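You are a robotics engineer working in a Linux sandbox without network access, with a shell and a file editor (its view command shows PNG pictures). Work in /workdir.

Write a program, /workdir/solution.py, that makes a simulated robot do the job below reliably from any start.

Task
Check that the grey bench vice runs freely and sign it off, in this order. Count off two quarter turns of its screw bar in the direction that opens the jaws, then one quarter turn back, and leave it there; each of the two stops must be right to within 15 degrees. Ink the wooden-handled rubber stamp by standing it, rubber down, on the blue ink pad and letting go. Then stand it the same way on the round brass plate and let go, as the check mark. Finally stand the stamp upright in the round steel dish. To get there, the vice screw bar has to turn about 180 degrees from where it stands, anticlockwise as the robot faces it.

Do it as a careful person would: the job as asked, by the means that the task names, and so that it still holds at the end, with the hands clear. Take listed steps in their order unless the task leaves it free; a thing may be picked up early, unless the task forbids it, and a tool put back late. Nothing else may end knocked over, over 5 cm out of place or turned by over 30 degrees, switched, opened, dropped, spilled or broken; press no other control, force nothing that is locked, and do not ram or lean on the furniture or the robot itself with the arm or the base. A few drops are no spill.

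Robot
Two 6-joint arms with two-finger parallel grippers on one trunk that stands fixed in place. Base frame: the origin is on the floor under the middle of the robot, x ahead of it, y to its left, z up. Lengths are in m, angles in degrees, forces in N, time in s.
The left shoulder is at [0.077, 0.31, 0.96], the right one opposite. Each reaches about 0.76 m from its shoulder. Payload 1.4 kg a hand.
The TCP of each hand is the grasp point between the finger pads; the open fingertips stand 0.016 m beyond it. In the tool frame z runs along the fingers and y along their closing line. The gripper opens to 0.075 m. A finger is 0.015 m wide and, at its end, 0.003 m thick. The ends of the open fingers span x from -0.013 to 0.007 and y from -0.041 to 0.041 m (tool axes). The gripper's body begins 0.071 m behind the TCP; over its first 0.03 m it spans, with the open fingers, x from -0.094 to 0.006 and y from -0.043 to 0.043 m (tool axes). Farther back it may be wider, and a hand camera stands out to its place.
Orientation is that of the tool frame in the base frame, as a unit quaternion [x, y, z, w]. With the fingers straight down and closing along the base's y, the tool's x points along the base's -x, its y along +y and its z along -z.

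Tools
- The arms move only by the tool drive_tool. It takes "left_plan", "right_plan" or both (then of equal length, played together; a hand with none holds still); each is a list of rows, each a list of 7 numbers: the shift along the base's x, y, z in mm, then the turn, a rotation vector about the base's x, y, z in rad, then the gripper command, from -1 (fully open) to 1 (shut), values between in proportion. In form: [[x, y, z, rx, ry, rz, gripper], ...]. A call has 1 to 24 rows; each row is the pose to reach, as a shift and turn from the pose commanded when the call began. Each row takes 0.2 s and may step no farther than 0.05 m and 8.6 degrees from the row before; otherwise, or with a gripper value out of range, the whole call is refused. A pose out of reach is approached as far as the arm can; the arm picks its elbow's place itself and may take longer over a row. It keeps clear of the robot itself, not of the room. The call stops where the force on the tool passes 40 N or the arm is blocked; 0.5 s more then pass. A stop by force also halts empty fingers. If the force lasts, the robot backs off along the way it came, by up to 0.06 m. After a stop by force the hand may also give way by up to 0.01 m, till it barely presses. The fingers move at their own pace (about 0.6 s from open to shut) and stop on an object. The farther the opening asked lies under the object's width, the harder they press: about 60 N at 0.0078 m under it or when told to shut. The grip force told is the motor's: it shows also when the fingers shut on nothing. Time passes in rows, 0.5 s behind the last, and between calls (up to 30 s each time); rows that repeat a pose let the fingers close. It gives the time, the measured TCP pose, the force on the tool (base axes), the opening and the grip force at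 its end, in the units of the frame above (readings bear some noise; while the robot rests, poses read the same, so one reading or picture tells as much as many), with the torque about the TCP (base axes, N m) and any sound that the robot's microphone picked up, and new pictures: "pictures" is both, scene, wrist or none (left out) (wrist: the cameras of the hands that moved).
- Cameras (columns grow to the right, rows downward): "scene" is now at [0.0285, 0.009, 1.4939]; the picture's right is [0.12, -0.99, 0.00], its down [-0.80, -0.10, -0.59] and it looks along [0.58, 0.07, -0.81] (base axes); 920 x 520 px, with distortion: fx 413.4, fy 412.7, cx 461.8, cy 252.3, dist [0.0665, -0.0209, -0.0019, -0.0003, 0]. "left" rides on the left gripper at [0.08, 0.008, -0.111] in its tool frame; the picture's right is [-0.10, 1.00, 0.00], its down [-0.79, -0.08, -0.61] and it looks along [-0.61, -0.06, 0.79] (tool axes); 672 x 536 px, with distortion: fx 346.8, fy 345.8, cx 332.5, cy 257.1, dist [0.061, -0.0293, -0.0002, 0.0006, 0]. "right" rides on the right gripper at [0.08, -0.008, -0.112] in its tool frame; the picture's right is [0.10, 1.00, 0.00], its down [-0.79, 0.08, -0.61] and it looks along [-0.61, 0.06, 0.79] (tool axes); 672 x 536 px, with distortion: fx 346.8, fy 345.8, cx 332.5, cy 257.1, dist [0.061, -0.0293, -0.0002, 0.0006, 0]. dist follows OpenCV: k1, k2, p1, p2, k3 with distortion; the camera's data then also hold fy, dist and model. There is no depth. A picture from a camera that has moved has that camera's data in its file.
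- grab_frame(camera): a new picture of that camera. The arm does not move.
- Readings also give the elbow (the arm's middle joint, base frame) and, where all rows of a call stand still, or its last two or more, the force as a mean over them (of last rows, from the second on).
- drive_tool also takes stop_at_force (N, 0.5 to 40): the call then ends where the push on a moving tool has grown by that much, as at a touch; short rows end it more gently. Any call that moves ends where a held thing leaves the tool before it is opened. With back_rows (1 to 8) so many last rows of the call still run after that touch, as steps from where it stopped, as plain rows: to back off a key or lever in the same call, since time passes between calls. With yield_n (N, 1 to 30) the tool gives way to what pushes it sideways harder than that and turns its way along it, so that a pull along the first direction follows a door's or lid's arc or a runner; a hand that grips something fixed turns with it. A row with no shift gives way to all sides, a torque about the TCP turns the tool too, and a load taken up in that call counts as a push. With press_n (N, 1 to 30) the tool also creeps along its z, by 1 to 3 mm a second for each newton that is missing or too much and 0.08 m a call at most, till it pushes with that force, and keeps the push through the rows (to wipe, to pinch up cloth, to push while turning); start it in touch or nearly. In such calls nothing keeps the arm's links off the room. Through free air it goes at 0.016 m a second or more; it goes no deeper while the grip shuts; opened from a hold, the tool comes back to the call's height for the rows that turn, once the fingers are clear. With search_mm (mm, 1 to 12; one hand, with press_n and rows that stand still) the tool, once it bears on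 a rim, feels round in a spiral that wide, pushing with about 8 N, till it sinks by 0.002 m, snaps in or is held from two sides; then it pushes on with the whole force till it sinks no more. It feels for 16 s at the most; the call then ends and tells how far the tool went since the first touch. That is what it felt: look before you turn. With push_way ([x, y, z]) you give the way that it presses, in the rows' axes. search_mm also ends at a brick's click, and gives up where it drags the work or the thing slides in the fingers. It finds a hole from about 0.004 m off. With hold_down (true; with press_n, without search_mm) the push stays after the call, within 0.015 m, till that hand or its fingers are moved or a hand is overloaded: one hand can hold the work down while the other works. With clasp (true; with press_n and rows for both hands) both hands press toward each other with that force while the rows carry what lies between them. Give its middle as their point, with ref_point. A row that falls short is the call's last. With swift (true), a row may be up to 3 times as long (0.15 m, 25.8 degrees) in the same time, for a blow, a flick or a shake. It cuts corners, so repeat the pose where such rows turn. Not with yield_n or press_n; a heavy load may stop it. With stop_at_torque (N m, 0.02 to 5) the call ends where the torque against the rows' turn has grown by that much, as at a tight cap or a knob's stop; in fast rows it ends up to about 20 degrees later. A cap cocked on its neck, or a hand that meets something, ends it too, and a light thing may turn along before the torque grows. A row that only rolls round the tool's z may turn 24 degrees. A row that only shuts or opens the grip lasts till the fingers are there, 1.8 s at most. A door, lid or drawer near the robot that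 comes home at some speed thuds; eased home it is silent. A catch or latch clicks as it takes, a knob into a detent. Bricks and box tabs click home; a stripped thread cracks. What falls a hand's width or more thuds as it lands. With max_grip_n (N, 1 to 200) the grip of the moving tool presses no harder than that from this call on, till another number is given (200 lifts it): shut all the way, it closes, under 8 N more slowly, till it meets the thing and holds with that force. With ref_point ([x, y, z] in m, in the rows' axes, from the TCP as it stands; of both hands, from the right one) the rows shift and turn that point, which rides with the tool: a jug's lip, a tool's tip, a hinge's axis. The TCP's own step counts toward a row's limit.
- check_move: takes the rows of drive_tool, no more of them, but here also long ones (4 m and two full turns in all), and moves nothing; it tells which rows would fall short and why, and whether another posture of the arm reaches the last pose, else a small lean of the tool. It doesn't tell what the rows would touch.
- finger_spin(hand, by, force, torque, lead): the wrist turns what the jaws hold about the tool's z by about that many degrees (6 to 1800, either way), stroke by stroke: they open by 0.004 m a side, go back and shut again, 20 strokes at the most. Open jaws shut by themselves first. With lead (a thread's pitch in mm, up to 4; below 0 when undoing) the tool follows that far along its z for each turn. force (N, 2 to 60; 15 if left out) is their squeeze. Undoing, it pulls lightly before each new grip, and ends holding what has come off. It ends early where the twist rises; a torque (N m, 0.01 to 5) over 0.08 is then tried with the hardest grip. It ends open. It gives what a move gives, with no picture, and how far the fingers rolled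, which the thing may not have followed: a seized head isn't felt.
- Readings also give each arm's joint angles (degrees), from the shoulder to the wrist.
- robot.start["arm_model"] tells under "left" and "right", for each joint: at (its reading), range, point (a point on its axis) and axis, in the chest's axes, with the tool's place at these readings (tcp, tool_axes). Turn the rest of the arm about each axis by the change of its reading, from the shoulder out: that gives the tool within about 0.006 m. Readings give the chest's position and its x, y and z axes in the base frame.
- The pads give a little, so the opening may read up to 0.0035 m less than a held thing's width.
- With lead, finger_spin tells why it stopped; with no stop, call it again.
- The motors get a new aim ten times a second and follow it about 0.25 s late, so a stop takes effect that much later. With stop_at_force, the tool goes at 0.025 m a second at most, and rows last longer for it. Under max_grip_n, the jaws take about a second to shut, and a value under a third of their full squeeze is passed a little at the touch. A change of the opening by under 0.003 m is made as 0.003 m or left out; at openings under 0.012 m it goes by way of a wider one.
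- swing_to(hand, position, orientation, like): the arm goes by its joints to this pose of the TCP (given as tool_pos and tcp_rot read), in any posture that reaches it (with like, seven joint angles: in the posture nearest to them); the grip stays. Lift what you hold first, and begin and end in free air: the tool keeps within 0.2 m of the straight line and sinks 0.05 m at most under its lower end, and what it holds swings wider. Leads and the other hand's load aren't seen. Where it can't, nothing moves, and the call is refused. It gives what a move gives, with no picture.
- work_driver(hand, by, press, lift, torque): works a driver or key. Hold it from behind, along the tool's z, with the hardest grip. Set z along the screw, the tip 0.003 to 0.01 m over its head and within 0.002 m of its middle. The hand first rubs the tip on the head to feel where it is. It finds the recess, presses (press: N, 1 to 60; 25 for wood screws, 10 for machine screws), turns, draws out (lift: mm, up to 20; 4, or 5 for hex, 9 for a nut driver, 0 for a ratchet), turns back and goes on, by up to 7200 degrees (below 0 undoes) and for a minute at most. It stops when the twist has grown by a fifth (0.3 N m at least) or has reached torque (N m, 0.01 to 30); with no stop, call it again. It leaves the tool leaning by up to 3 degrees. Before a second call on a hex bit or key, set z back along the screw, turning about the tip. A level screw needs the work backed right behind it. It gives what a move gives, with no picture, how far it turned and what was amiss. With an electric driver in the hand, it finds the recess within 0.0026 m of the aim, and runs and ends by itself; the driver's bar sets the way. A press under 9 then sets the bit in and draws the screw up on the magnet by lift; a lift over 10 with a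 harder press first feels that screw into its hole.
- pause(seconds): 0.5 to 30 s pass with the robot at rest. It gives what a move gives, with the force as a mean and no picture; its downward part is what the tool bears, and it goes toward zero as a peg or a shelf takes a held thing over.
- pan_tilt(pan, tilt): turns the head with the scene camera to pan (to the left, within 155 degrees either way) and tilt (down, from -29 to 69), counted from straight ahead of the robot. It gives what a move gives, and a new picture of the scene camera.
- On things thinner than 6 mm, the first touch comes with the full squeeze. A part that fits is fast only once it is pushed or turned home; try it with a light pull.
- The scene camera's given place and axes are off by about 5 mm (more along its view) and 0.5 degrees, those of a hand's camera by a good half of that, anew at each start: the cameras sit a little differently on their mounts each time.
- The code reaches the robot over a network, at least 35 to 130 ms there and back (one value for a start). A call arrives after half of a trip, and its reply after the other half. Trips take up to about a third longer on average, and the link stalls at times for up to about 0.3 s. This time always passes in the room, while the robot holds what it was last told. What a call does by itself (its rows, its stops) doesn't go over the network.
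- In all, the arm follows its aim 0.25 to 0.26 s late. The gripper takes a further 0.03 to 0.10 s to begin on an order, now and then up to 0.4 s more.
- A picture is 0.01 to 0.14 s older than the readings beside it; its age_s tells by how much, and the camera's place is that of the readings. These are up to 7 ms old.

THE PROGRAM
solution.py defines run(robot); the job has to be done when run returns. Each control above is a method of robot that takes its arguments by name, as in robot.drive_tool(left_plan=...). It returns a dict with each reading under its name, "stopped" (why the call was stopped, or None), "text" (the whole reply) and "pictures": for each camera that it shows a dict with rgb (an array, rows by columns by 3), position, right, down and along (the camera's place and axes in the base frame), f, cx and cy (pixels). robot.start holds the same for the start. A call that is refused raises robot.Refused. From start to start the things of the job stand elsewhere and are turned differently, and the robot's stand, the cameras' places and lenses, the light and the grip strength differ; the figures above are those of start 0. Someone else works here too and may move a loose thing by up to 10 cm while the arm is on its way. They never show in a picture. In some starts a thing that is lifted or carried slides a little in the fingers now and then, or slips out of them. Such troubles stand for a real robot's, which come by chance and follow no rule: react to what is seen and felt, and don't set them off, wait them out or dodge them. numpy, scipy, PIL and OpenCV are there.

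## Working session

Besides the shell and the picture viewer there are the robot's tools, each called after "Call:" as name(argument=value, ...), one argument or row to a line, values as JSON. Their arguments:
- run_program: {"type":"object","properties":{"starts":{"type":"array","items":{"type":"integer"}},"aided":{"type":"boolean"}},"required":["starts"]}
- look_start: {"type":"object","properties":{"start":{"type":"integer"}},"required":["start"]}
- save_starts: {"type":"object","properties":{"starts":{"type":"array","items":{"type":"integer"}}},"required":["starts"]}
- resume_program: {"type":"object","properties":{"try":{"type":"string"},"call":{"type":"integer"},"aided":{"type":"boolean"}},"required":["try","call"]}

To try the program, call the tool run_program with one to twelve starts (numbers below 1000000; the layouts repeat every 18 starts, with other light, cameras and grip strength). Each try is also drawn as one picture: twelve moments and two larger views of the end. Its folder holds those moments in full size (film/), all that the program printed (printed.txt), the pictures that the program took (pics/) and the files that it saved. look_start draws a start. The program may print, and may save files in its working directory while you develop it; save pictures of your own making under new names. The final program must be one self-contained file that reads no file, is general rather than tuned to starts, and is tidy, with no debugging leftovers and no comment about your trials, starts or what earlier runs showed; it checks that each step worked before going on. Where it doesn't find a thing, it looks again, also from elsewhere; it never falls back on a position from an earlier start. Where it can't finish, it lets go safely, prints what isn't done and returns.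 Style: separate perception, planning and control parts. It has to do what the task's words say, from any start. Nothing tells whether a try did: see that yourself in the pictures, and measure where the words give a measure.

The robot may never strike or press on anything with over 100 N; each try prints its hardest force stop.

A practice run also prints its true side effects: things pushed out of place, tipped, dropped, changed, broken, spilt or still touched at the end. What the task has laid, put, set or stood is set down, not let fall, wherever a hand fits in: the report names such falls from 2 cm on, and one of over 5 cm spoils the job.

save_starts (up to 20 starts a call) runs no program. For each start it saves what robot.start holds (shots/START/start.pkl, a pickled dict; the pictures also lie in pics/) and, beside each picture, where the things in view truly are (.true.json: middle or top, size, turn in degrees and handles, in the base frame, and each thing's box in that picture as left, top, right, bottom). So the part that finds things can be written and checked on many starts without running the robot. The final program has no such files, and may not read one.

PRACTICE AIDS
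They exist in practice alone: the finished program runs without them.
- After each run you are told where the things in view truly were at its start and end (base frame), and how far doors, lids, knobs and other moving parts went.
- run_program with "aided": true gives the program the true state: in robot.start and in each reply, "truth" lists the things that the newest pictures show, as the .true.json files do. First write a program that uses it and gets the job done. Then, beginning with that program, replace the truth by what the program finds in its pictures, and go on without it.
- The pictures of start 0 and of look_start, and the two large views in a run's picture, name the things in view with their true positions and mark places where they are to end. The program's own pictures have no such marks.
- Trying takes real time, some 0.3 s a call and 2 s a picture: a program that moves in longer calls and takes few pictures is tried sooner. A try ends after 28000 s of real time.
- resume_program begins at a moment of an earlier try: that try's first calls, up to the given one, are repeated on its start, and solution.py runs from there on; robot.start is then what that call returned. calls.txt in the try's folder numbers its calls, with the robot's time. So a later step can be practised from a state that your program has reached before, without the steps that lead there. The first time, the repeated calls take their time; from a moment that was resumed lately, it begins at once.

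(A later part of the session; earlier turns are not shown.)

View /workdir/pics/sheet0.png

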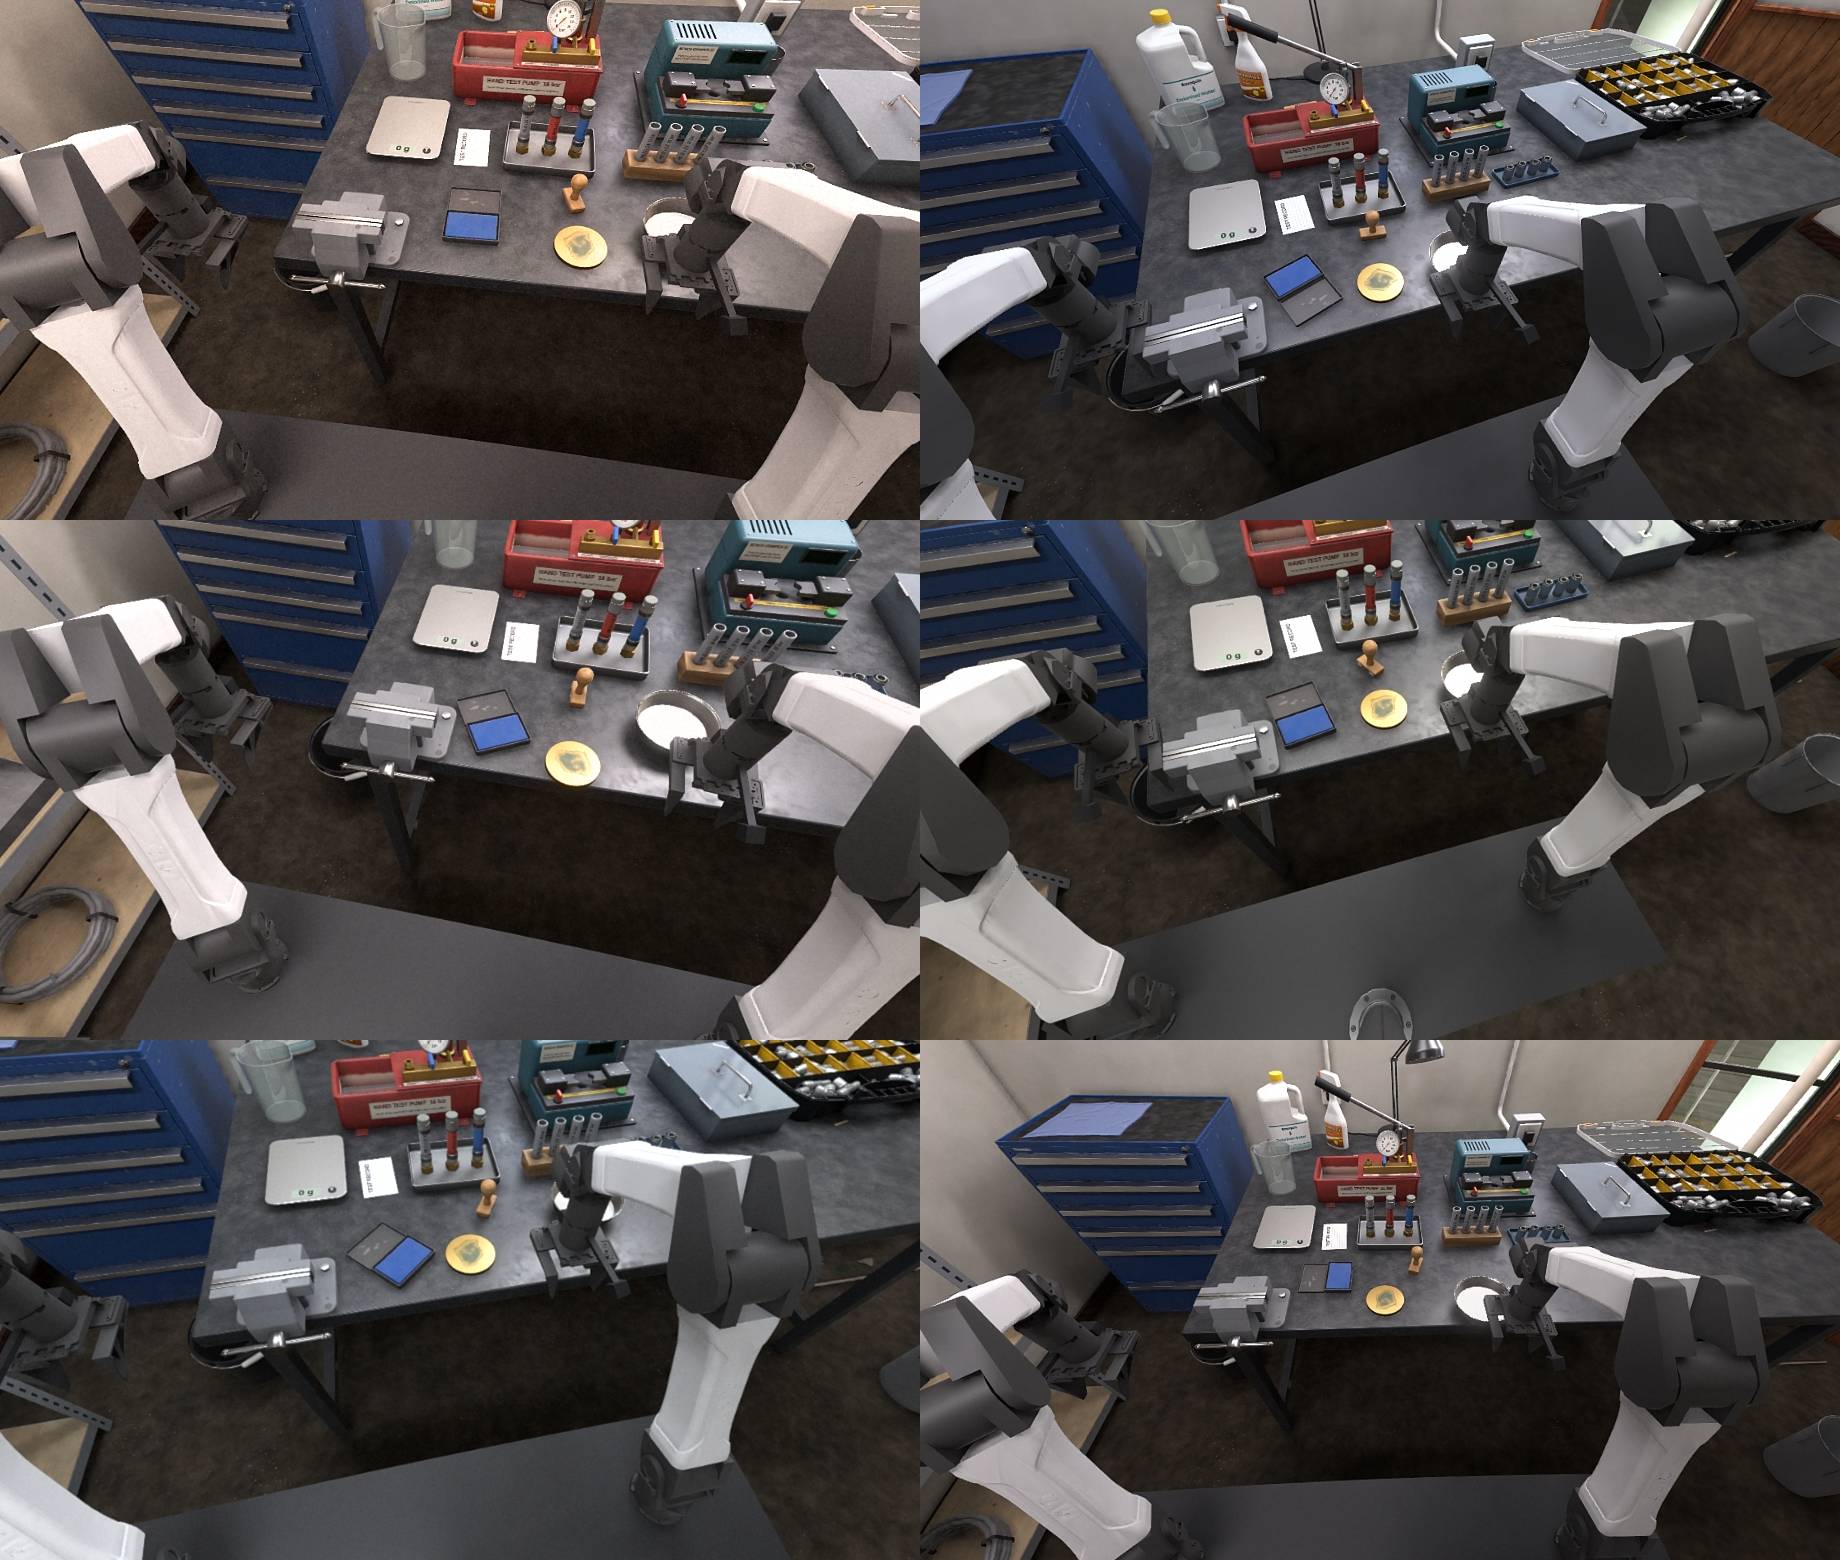

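View /workdir/pics/sheet1.png

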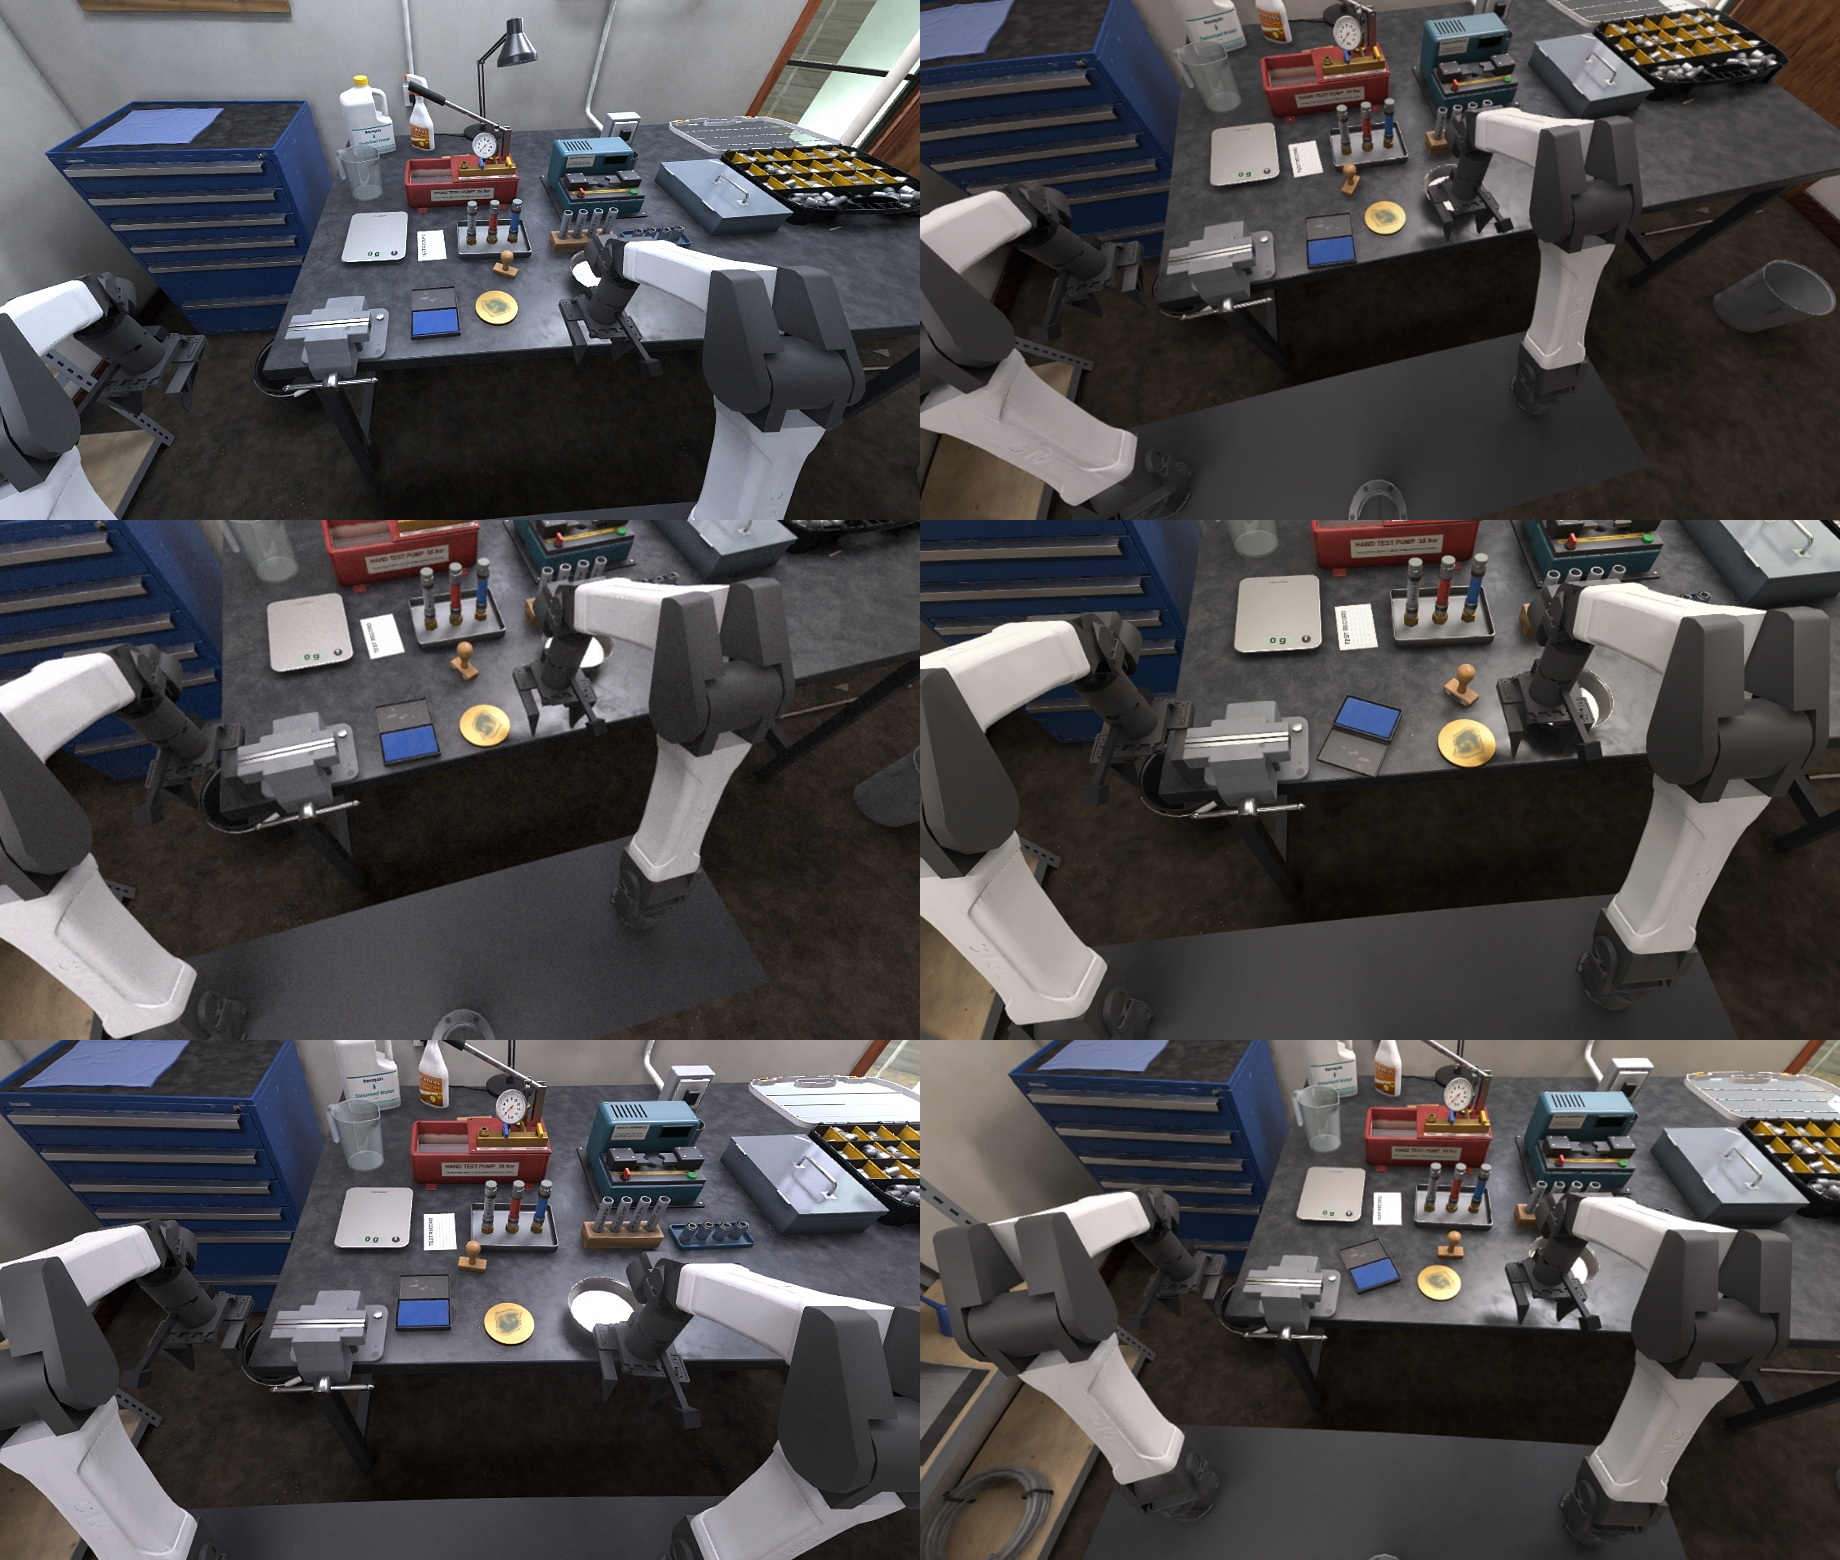

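View /workdir/pics/sheet2.png

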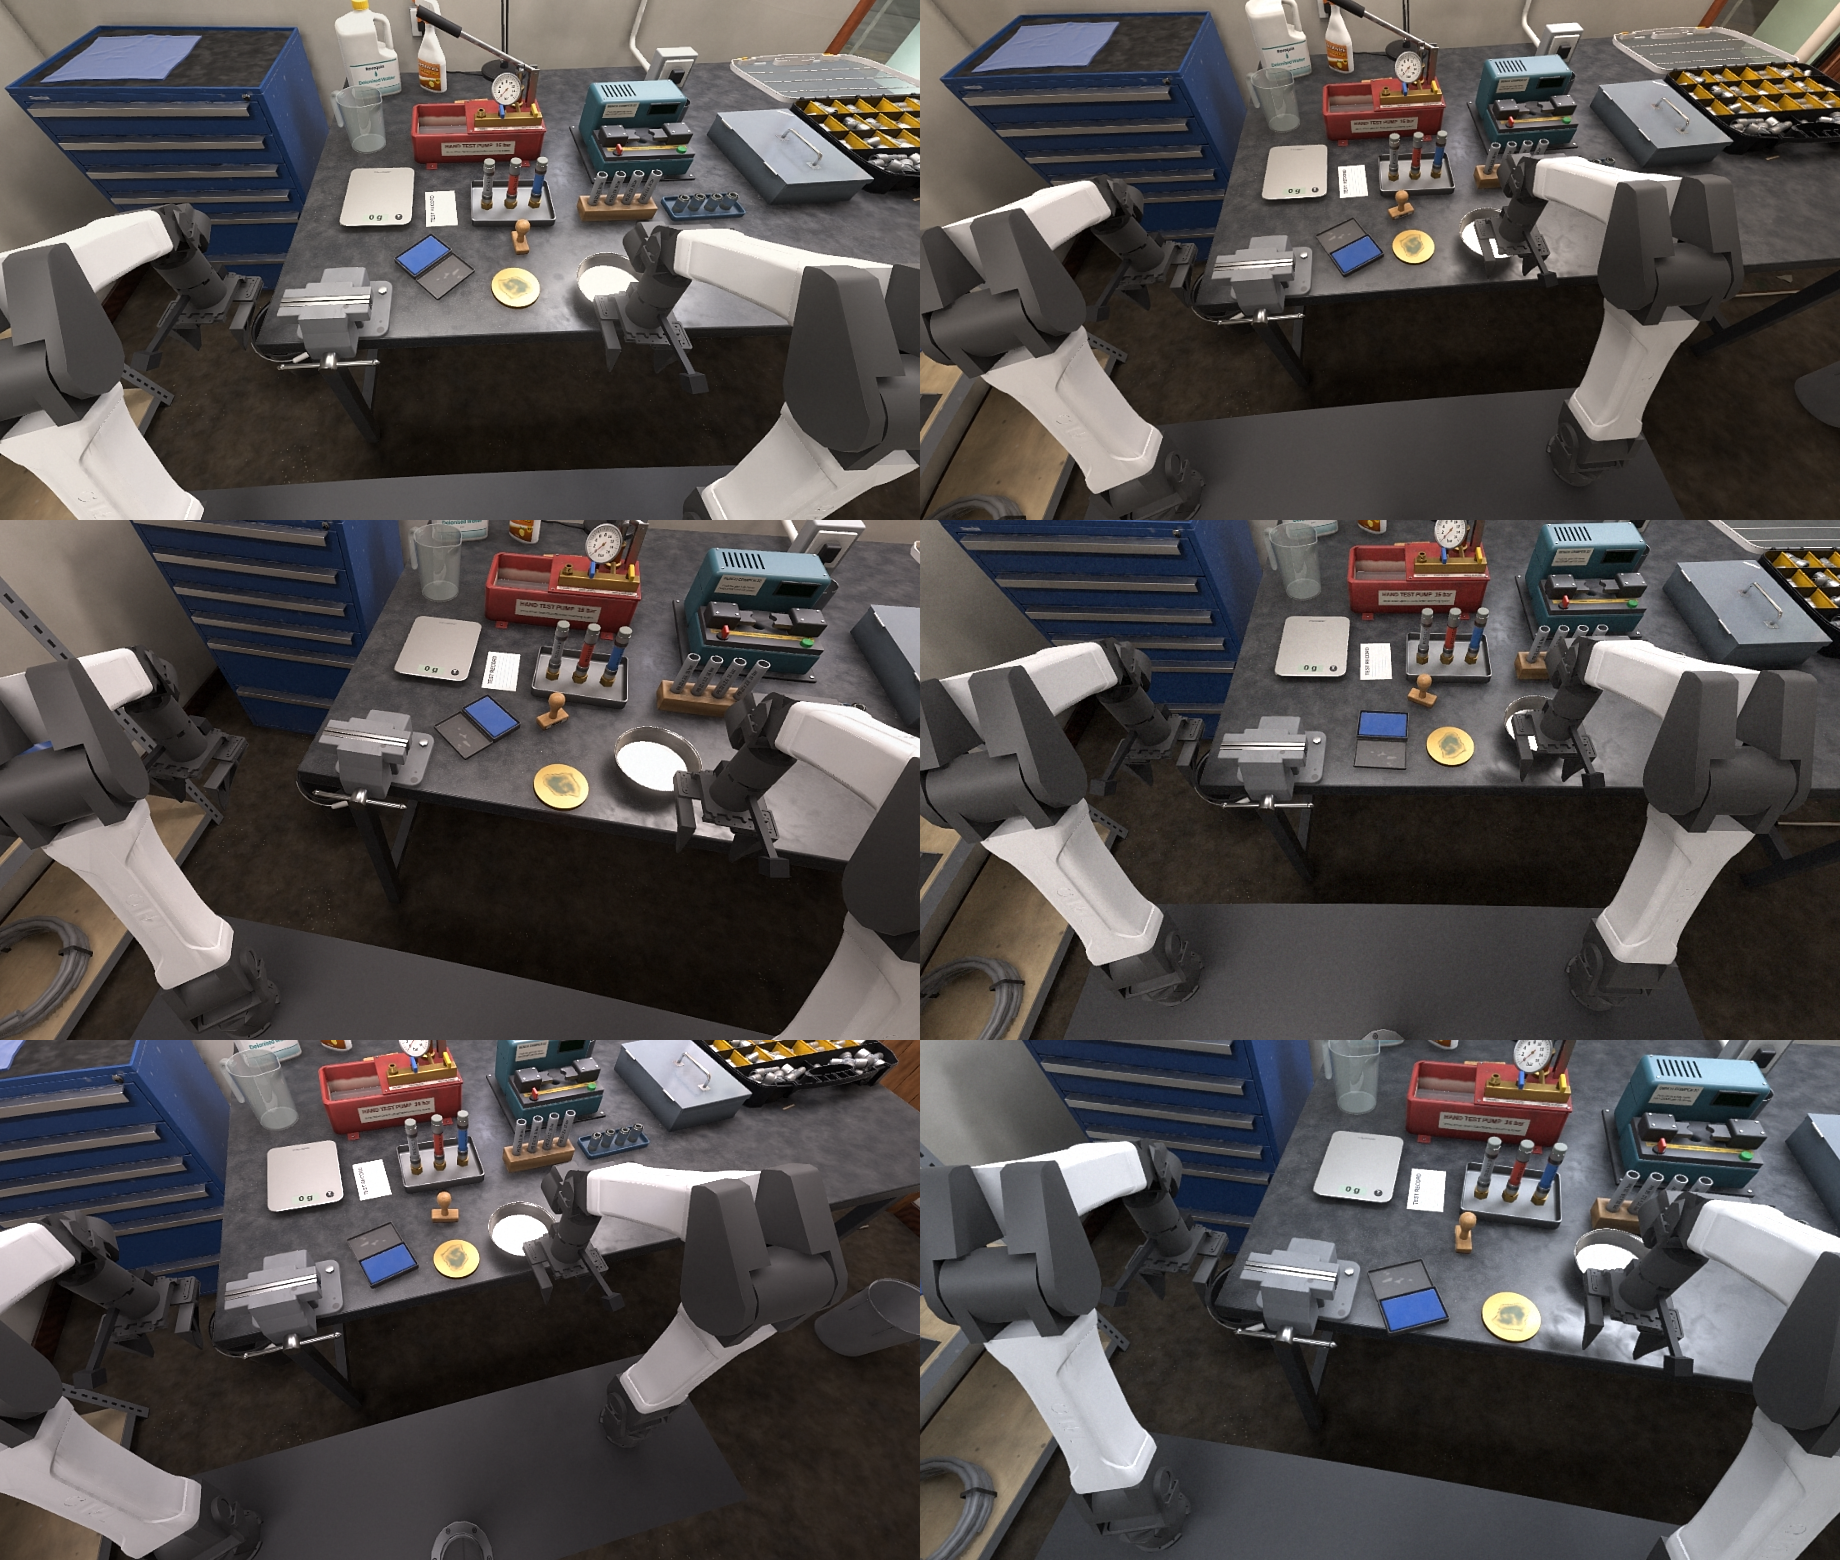

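```bash
cd /workdir; cat > crop.py <<'E'
import sys, cv2
f,x0,y0,x1,y1,s=sys.argv[1],*map(int,sys.argv[2:7])
im=cv2.imread(f)[y0:y1,x0:x1]
cv2.imwrite(sys.argv[7] if len(sys.argv)>7 else 'pics/crop.png',cv2.resize(im,None,fx=s,fy=s,interpolation=cv2.INTER_CUBIC))
E
python3 crop.py shots/9/pics/000_scene.png 220 120 600 330 4; cat shots/9/pics/000_scene.json; cat shots/9/pics/000_left.json
```

```text
{"position": [0.0221, -0.0068, 1.4866], "right": [-0.0999, -0.995, 0.0], "down": [-0.8613, 0.0865, -0.5006], "along": [0.4981, -0.05, -0.8657], "f": 436.4, "cx": 461.8, "cy": 252.3, "fy": 435.6, "dist": [0.0665, -0.0209, -0.0019, -0.0003, 0], "model": "radial", "age_s": 0.096}{"position": [0.3166, 0.3094, 0.9975], "right": [0.0968, 0.9953, -0.0058], "down": [0.7875, -0.073, 0.612], "along": [0.6087, -0.0638, -0.7909], "f": 346.8, "cx": 332.5, "cy": 257.1, "fy": 345.8, "dist": [0.061, -0.0293, -0.0002, 0.0006, 0], "model": "radial", "age_s": 0.093}
```

View /workdir/pics/crop.png

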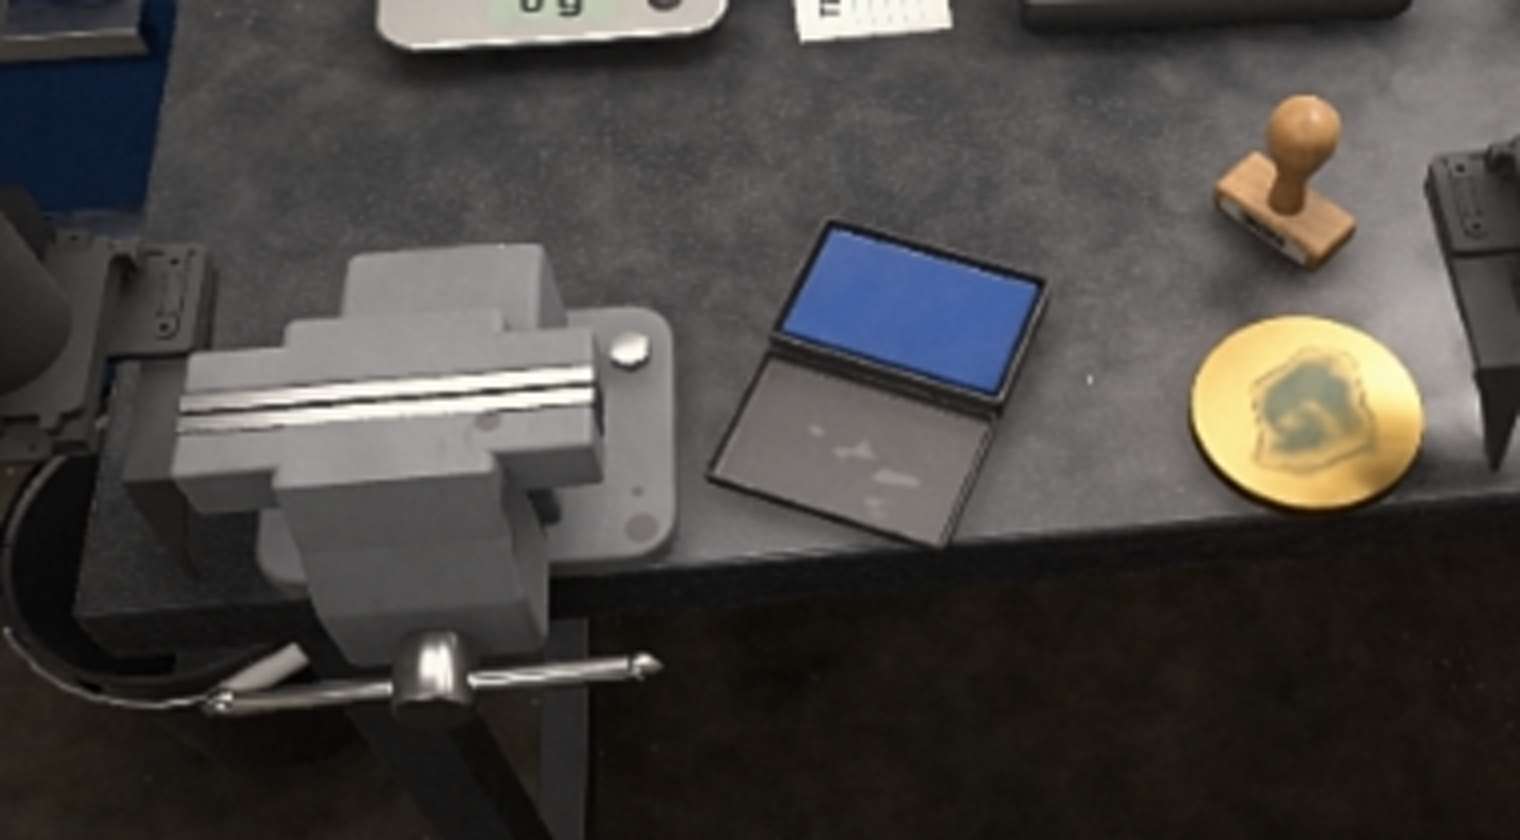

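```bash
mkdir -p /workdir/dev; cd /workdir; cat > dev/kin.py <<'E'
import numpy as np
from scipy.spatial.transform import Rotation as Rot
def unit(v): 
    v=np.asarray(v,float); return v/np.linalg.norm(v)
def rotv(v): return Rot.from_rotvec(v).as_matrix()
def rz(d): return rotv([0,0,np.radians(d)])
def ry(d): return rotv([0,np.radians(d),0])
def rx(d): return rotv([np.radians(d),0,0])
DOWN=np.diag([-1.,1.,-1.])
def tool_rot(az,tilt,roll=0.): return rz(az)@ry(-tilt)@DOWN@rz(roll)
class ArmModel:
    def __init__(s,start,hand):
        m=start['arm_model'][hand]; use=[0,1,3,4,5,6]
        chest=np.array(start['chest position'])
        s.at=np.array(m['at'])[use]; s.range=np.array(m['range'])[use]
        s.pt=np.array(m['point'])[use]+chest; s.ax=np.array([unit(m['axis'][i]) for i in use])
        s.tcp=np.array(m['tcp'])+chest; s.R=np.array(m['tool_axes']).T
        s.sign=s.ax[0,2]
        s.base=np.array([s.pt[0,0],s.pt[0,1],s.pt[1,2]])
        s.off=np.linalg.norm((s.pt[1]-s.pt[0])[:2])
        s.l1=np.linalg.norm(s.pt[2]-s.pt[1]); s.l2=np.linalg.norm(s.pt[3]-s.pt[2])
        w=s.pt[4]+s.ax[4]*((s.pt[5]-s.pt[4])@s.ax[4])
        s.l3=np.linalg.norm(w-s.pt[3]); s.wrist=s.R.T@(w-s.tcp)
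        f=s.pt[3]-s.pt[2]
        s.kink=s.at[1]+s.at[2]-np.degrees(np.arctan2(np.hypot(f[0],f[1]),f[2]))
    def fk(s,q):
        R=np.eye(3); t=np.zeros(3); pts=[]
        for i in range(6):
            pts.append(R@s.pt[i]+t)
            r=rotv(s.ax[i]*np.radians(q[i]-s.at[i]))
            t=t+R@(s.pt[i]-r@s.pt[i]); R=R@r
        return R@s.tcp+t,R@s.R,np.array(pts)
    def ik(s,p,R):
        w=p+R@s.wrist; d=w-s.base
        az=np.arctan2(d[1],d[0]); e=np.array([np.cos(az),np.sin(az),0]); n=np.array([-e[1],e[0],0])
        a=R[:,2]; side=a@n; link=unit(a-side*n)
        j4=w-s.l3*link-s.base
        r,h=j4@e-s.off,j4[2]; D=np.hypot(r,h)
        c=(D*D-s.l1**2-s.l2**2)/(2*s.l1*s.l2)
        if abs(c)>=1: return None,D
        bend=np.arccos(c)
        q2=np.degrees(np.arctan2(r,h)-np.arctan2(s.l2*np.sin(bend),s.l1+s.l2*c))
        q3=np.degrees(bend)+s.kink
        q4=(np.degrees(np.arctan2(link@e,link[2]))-q2-q3+180)%360-180
        q5=90-s.sign*np.degrees(np.arcsin(side))
        u=np.cross(n,link)
        q6=s.sign*np.degrees(np.arctan2(-R[:,1]@u,R[:,0]@u))
        return np.array([s.sign*np.degrees(az),q2,q3,q4,q5,q6]),D
    def margin(s,q): return np.min(np.minimum(q-s.range[:,0],s.range[:,1]-q))
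E
cat > dev/t1.py <<'E'
import pickle,sys; sys.path.insert(0,'dev')
from kin import *
np.set_printoptions(precision=3,suppress=True,linewidth=160)
d=pickle.load(open('shots/0/start.pkl','rb'))
A={h:ArmModel(d,h) for h in('left','right')}
for h,a in A.items():
    print(h,a.l1,a.l2,a.l3,a.wrist,a.kink,a.off)
    q=np.array([20,30,80,20,60,40.]); p,R,_=a.fk(q); print(a.ik(p,R))
for hub in([0.323,0.16,0.896],[0.323,0.21,0.896],[0.373,0.26,0.896],[0.423,0.31,0.896]):
  print(hub)
  for h in A:
    for tilt in(90,75,60,45):
      s=''
      for roll in(-90,0,90):
        q,D=A[h].ik(np.array(hub),tool_rot(0,tilt,roll)); s+=f' | {None if q is None else np.round(q)} {"" if q is None else round(A[h].margin(q))}'
      print('  ',h,tilt,s)
E
python3 dev/t1.py
```

```text
left 0.2640144882388086 0.252324493460306 0.07399419053933726 [-0.044  0.    -0.166] 13.745291669167202 0.020019240744843455
(array([19.998, 29.975, 80.045, 19.987, 59.997, 39.991]), np.float64(0.4323483986170696))
right 0.264036436879458 0.25218560625063435 0.07398324748543968 [-0.044  0.    -0.166] 13.742628073069469 0.020000000000000004
(array([19.999, 30.004, 79.984, 20.005, 60.006, 40.006]), np.float64(0.43239492402614343))
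[0.323, 0.16, 0.896]
   left 90  | [  45.   74.  177. -160.  135.   90.] -72 | [  55.   32.  176. -118.  145.    0.] -30 | [  62.   49.  165. -123.  152.  -90.] -35
   left 75  | [ 43.  13. 183. -86. 131. 104.] -8 | [ 51. -11. 170. -47. 139.  18.] 5 | [ 61.  12. 165. -59. 148. -65.] 10
   left 60  | [ 39. -23. 172. -22. 123. 112.] 3 | [ 45. -19. 158. -10. 128.  26.] 17 | [ 57.  -4. 156. -16. 137. -52.] 19
   left 45  | [ 33. -25. 159.   5. 113. 115.] 3 | [ 38. -15. 145.  12. 116.  29.] 30 | [ 52.  -7. 146.   9. 124. -48.] 29
   right 90  | [ 79.  65.  83. -58. 169. -90.] 9 | [ 78.  51. 100. -61. 168.   0.] 10 | [ 77.  53. 112. -75. 167.  90.] 11
   right 75  | [ 79.  57.  72.  15. 161. -38.] 17 | [ 76.  43.  88.   7. 160.  46.] 18 | [ 76.  40. 105.  -7. 160. 136.] -18
   right 60  | [ 77.  58.  58.  43. 147. -25.] 31 | [ 73.  44.  75.  34. 146.  58.] 32 | [ 74.  38.  95.  22. 146. 150.] -32
   right 45  | [ 74.  62.  42.  61. 133. -22.] 27 | [ 69.  48.  61.  52. 131.  62.] 36 | [ 71.  37.  86.  38. 132. 154.] -36
[0.323, 0.21, 0.896]
   left 90  | [ 25.  96. 179. 175. 115.  90.] -87 | [  43.   48.  185. -142.  133.    0.] -54 | [  54.   59.  173. -142.  144.  -90.] -54
   left 75  | [  24.   35.  190. -118.  113.   97.] -30 | [ 38. -22. 178. -47. 127.  12.] -3 | [ 53.  11. 176. -73. 140. -71.] -1
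   left 60  | [ 21. -35. 178. -20. 108. 101.] -3 | [ 33. -29. 164. -11. 118.  18.] 11 | [ 48. -14. 166. -21. 130. -61.] 9
   left 45  | [ 18. -33. 164.   6. 102. 103.] 11 | [ 27. -23. 151.  10. 109.  20.] 24 | [ 43. -17. 154.   6. 119. -57.] 21
   right 90  | [ 80.  75.  61. -46. 170. -90.] 8 | [ 79.  59.  83. -52. 169.   0.] 9 | [ 78.  59.  97. -66. 168.  90.] 10
   right 75  | [ 80.  73.  39.  34. 162. -36.] 16 | [ 77.  54.  66.  20. 161.  49.] 17 | [ 78.  49.  88.   5. 161. 140.] -22
   right 60  | None  | [ 75.  59.  47.  49. 147.  61.] 31 | [ 76.  48.  77.  32. 147. 153.] -35
   right 45  | None  | None  | [ 73.  49.  66.  49. 132. 156.] -38
[0.373, 0.26, 0.896]
   left 90  | [  -2.   68.  175. -153.   88.   90.] -65 | [  15.   36.  180. -127.  105.    0.] -39 | [  30.   58.  172. -140.  120.  -90.] -52
   left 75  | [ -1.  19. 180. -95.  89.  90.] -7 | [ 14. -11. 174. -58. 103.   4.] 1 | [ 29.  17. 175. -85. 118. -82.] 0
   left 60  | [ -1. -16. 171. -35.  89.  89.] 4 | [ 12. -20. 161. -21. 100.   6.] 14 | [ 26. -10. 167. -34. 113. -76.] 8
   left 45  | [ -1. -19. 157.  -4.  89.  89.] 18 | [ 10. -14. 146.   4.  97.   7.] 29 | [ 23. -13. 153.  -2. 106. -73.] 22
   right 90  | None  | [ 75.  73.  54. -36. 165.   0.] 13 | [ 74.  69.  74. -53. 164.  90.] 14
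   right 75  | None  | [ 74.  78.  21.  34. 158.  42.] 19 | [ 74.  61.  65.   7. 158. 131.] -13
   right 60  | None  | None  | [ 72.  64.  47.  41. 145. 147.] -29
   right 45  | None  | None  | None 
[0.423, 0.31, 0.896]
   left 90  | [ -15.   49.  165. -125.   75.   90.] -37 | [  -3.   29.  170. -109.   87.   -0.] -21 | [  10.   50.  166. -126.  100.  -90.] -38
   left 75  | [-15.  19. 167. -81.  76.  86.] 7 | [ -3.   1. 165. -61.  87.  -1.] 10 | [ 10.  19. 168. -82.  99. -88.] 6
   left 60  | [-14.  -1. 159. -38.  78.  83.] 16 | [ -2.  -7. 152. -25.  88.  -1.] 23 | [  9.  -1. 160. -39.  98. -86.] 15
   left 45  | [-12.  -4. 146.  -6.  81.  81.] 29 | [ -2.  -3. 137.   1.  89.  -1.] 38 | [  8.  -5. 147.  -7.  96. -84.] 28
   right 90  | None  | None  | [ 71.  88.  33. -31. 161.  90.] 17
   right 75  | None  | None  | None 
   right 60  | None  | None  | None 
   right 45  | None  | None  | None 
```

```bash
cd /workdir; cat > dev/lib.py <<'E'
import pickle
np.set_printoptions(precision=4,suppress=True,linewidth=170)
class Bot:
    def __init__(s,robot):
        s.r=robot; s.last=robot.start; s.log=[('start',robot.start)]
        s.grip={'left':-1,'right':-1}
    def note(s,tag,rep):
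        s.last=rep; s.log.append((tag,rep)); return rep
    def pose(s,h): return np.array(s.last[h+'_tool_pos']),Rot.from_quat(s.last[h+'_tcp_rot']).as_matrix()
    def path(s,h,poses,grip=None,step=0.04,tag='',hold=0,**kw):
        if grip is not None: s.grip[h]=grip
        p0,R0=s.pose(h); seq=[]; pa,Ra=p0,R0
        for p,R in poses:
            p=np.array(p); w=Rot.from_matrix(R@Ra.T).as_rotvec()
            n=int(max(1,np.ceil(np.linalg.norm(p-pa)/step),np.ceil(np.degrees(np.linalg.norm(w))/8)))
            seq+=[(pa+(p-pa)*k/n,rotv(w*k/n)@Ra) for k in range(1,n+1)]
            pa,Ra=p,R
        seq+=[seq[-1]]*hold
        while seq:
            part,seq=seq[:24],seq[24:]
            rows=[[*map(float,(p-p0)*1000),*map(float,Rot.from_matrix(R@R0.T).as_rotvec()),s.grip[h]] for p,R in part]
            k=dict(kw)
            if seq: k.pop('pictures',None)
            rep=s.note(tag,s.r.drive_tool(**{h+'_plan':rows},**k))
            p0,R0=part[-1]
            if rep['stopped']: print('STOP',rep['stopped']); break
        p,R=s.pose(h)
        print(tag,h,'t',rep['time_s'],'pos',p,'err mm',np.round((p-pa)*1000,1),'rot err',np.round(np.degrees(Rot.from_matrix(R@Ra.T).as_rotvec()),1),'F',rep[h+'_contact_force'],'gap',rep[h+'_finger_gap'],'q',rep[h+'_joint angles'])
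        return rep
    def move(s,h,p,R=None,**kw): return s.path(h,[(p,s.pose(h)[1] if R is None else R)],**kw)
    def shift(s,h,d,**kw): return s.move(h,s.pose(h)[0]+d,**kw)
    def save(s): pickle.dump(s.log,open('log.pkl','wb'))
def truth(rep,name,key='centre'):
    for t in rep['truth']:
        if t['name']==name and key in t: return t
E
cat > dev/e1.py <<'E'
def run(robot):
    b=Bot(robot)
    try:
        print(type(robot.start['truth']))
        hub=np.array(truth(robot.start,'vice screw bar')['handles'][0])
        st=np.array(truth(robot.start,'rubber stamp')['handles'][0])
        b.shift('left',[0,0,0.16],tag='up')
        b.shift('right',[0,0,0.14],tag='up')
        b.move('right',[0.25,-0.5,1.03],tool_rot(-45,0),tag='park')
        r=b.note('pt',robot.pan_tilt(pan=0,tilt=55)); print(r['text'])
        b.move('left',hub+[-0.02,0.06,0.15],tool_rot(0,30),tag='v0',pictures='wrist')
        b.move('left',hub+[-0.04,0.0,0.07],tool_rot(0,45),tag='v1',pictures='both')
        r=b.move('left',hub+[-0.04,0.0,0.0],tool_rot(0,55),tag='v2',pictures='both',grip=1); print(r['text'])
        b.move('left',hub+[-0.04,0.0,0.1],tool_rot(0,45),tag='v3',pictures='wrist',grip=-1)
        b.move('left',[0.25,0.5,1.05],tool_rot(45,20),tag='park')
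        b.move('right',[0.4,-0.2,1.05],tool_rot(20,30),tag='r0',pictures='wrist')
        b.move('right',[hub[0]+0.02,0.0,0.96],tool_rot(70,45),tag='r1',pictures='wrist')
        b.move('right',[0.4,-0.2,1.05],tool_rot(20,30),tag='r2')
        R=tool_rot(15,45)
        b.move('right',st-R[:,2]*0.10,R,tag='s0',pictures='both')
        b.move('right',st-R[:,2]*0.05,R,tag='s1',pictures='both')
    finally: b.save()
E
cat dev/kin.py dev/lib.py dev/e1.py > solution.py
```

```text
(no output)
```

Call:
run_program(
  starts=[0],
  aided=true,
)

```text
start 0: the program ran to its end; ended at 22 s after 14 calls; force stops 0; side effects: none; picture: runs/002_start0/film.png
truly, at the start (base frame, m): vice screw bar middle [0.375, 0.26, 0.896], turned to 0.0 degrees (shut 0.0, open 200.0); rubber stamp middle [0.65, -0.152, 0.889], turned 17.0 degrees; ink pad top [0.553, 0.05, 0.864], turned -89.0 degrees; brass blanking plate middle [0.532, -0.162, 0.854], turned -84.0 degrees; steel parts dish middle [0.573, -0.347, 0.871], turned 150.0 degrees; vice jaw middle [0.45, 0.26, 0.92], slid to 0.0 (shut 0.0, open 0.08); pipe stub middle [0.765, -0.29, 0.913], turned -90.0 degrees; pipe stub middle [0.765, -0.33, 0.913], turned -105.0 degrees; pipe stand middle [0.765, -0.35, 0.867], turned -90.0 degrees; pipe stub middle [0.765, -0.37, 0.913], turned -120.0 degrees; pipe stub middle [0.765, -0.41, 0.913], turned -135.0 degrees; ink pad middle [0.589, 0.051, 0.858], turned -89.0 degrees; stop end middle [0.763, -0.503, 0.873], turned -90.0 degrees; blue test piece middle [0.8, -0.16, 0.921], turned -50.0 degrees; stop end middle [0.766, -0.541, 0.873], turned -50.0 degrees
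truly, at the end (base frame, m): vice screw bar middle [0.375, 0.26, 0.896], turned to 0.0 degrees (shut 0.0, open 200.0); rubber stamp middle [0.65, -0.152, 0.889], turned 17.0 degrees; ink pad top [0.553, 0.05, 0.864], turned -89.0 degrees; brass blanking plate middle [0.532, -0.162, 0.854], turned -84.0 degrees; steel parts dish middle [0.573, -0.347, 0.871], turned 150.0 degrees; blue test piece middle [0.8, -0.16, 0.921], turned -50.0 degrees; red test piece middle [0.8, -0.1, 0.921], turned -70.0 degrees; pipe stub middle [0.765, -0.29, 0.913], turned -90.0 degrees; steel tray middle [0.8, -0.1, 0.862], turned -92.0 degrees; grey test piece middle [0.8, -0.04, 0.921], turned -90.0 degrees; pipe stub middle [0.765, -0.33, 0.913], turned -105.0 degrees; ink pad middle [0.589, 0.051, 0.858], turned -89.0 degrees; pipe stand middle [0.765, -0.35, 0.867], turned -90.0 degrees; pipe stub middle [0.765, -0.37, 0.913], turned -120.0 degrees; pipe stub middle [0.765, -0.41, 0.913], turned -135.0 degrees; index card middle [0.8, 0.075, 0.851], turned 2.0 degrees
truly, parts that move: vice screw bar turns from 0 (shut) to 200 (open) degrees: 0 at the start, 0 to 0 on the way, 0 at the end; vice jaw slides from 0 (shut) to 80 (open) mm: 0 at the start, 0 to 0 on the way, 0 at the end; kitchen scale tare button slides from 0 (shut) to 2 (open) mm: -0 at the start, -0 to -0 on the way, -0 at the end
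t: [0.0, 55.0]
v0 left t 7.8 pos [0.3533 0.3205 1.0479] err mm [0.3 0.5 1.9] rot err [-0.2  0.2 -0.5] F [0.2, 1.5, -1.0] gap 0.0749 q [-4.9, -11.4, 0.0, 101.5, 60.2, 87.2, -4.6]
v1 left t 9.0 pos [0.3315 0.2622 0.9652] err mm [-1.5  2.2 -0.8] rot err [-0.1 -0.   0.2] F [2.4, 1.5, 2.6] gap 0.0749 q [11.5, -30.6, 0.0, 139.1, 27.1, 98.2, 8.5]
v2 left t 10.0 pos [0.3351 0.2619 0.8982] err mm [2.1 1.9 2.2] rot err [-0.3 -0.5  0.3] F [0.8, 0.4, 2.3] gap 0.0 q [13.1, -31.7, 0.0, 162.1, -5.3, 100.7, 7.8]
time_s: 10.0
left_tool_pos: [0.3351, 0.2619, 0.8982]
left_tcp_rot: [-0.003, 0.885, -0.001, 0.466]
left_contact_force: [0.8, 0.4, 2.3]
left_moment: [0.02, 0.11, -0.04]
left_finger_gap: 0.0
left_grip_force: 42.1
left_joint angles: [13.1, -31.7, 0.0, 162.1, -5.3, 100.7, 7.8]
left_elbow: [-0.0561, 0.3271, 1.185]
right_tool_pos: [0.2518, -0.4984, 1.0318]
right_tcp_rot: [0.384, 0.923, -0.004, 0.006]
right_contact_force: [-2.5, 2.2, -1.1]
right_moment: [-0.03, 0.01, -0.03]
right_finger_gap: 0.0749
right_grip_force: 0.0
right_joint angles: [-45.8, 10.9, 0.0, 80.6, 87.6, 90.2, -0.5]
right_elbow: [0.1089, -0.3501, 1.219]
left joints allow a turn about the tool's z of: [130.0, -100.0]
chest position: [-0.0, -0.0, 0.9598]
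chest axes: [[1.0, 0.0, 0.0], [0.0, 1.0, 0.0], [0.0, 0.0, 1.0]]
head pan, tilt: [0.0, 55.0]
v3 left t 11.2 pos [0.3312 0.2557 0.9886] err mm [-1.8 -4.3 -7.4] rot err [0.8 0.6 0.1] F [-2.7, 2.6, -4.0] gap 0.0746 q [14.1, -29.7, 0.0, 132.9, 33.5, 100.5, 9.7]
park left t 13.2 pos [0.2514 0.4991 1.0535] err mm [ 1.4 -0.9  3.5] rot err [-0.2 -0.7  0.2] F [-2.6, -2.6, -3.8] gap 0.0746 q [-46.6, -6.1, 0.0, 93.4, 72.4, 89.0, -1.1]
r0 right t 15.6 pos [ 0.3984 -0.2054  1.0491] err mm [-1.6 -5.4 -0.9] rot err [0.2 0.8 0. ] F [-1.6, -1.8, 0.5] gap 0.0749 q [14.7, 1.4, 0.0, 89.5, 59.9, 86.9, -4.3]
r1 right t 17.6 pos [ 0.3956 -0.0008  0.9626] err mm [ 2.6 -0.8  2.6] rot err [ 0.  -0.6 -0.6] F [-5.4, -2.8, -0.5] gap 0.0749 q [35.8, 12.9, 0.0, 102.2, 24.7, 67.3, -25.4]
r2 right t 19.6 pos [ 0.4003 -0.1923  1.0489] err mm [ 0.3  7.7 -1.1] rot err [ 0.3 -0.1  1.6] F [-3.7, 0.2, -3.2] gap 0.0749 q [16.8, 1.8, 0.0, 89.4, 58.8, 87.4, -3.9]
s0 right t 21.2 pos [ 0.5765 -0.1731  0.9812] err mm [-5.2 -2.8 -0.5] rot err [ 0.   0.4 -0.2] F [-8.2, -2.2, -2.7] gap 0.0749 q [13.6, 27.7, 0.0, 78.4, 29.3, 88.9, -0.9]
s1 right t 22.2 pos [ 0.6155 -0.1621  0.9466] err mm [-0.3 -0.9  0.2] rot err [ 0.   0.4 -0.2] F [-11.6, -3.0, -2.2] gap 0.0749 q [13.8, 38.3, 0.0, 69.7, 27.5, 89.2, -0.7]
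```

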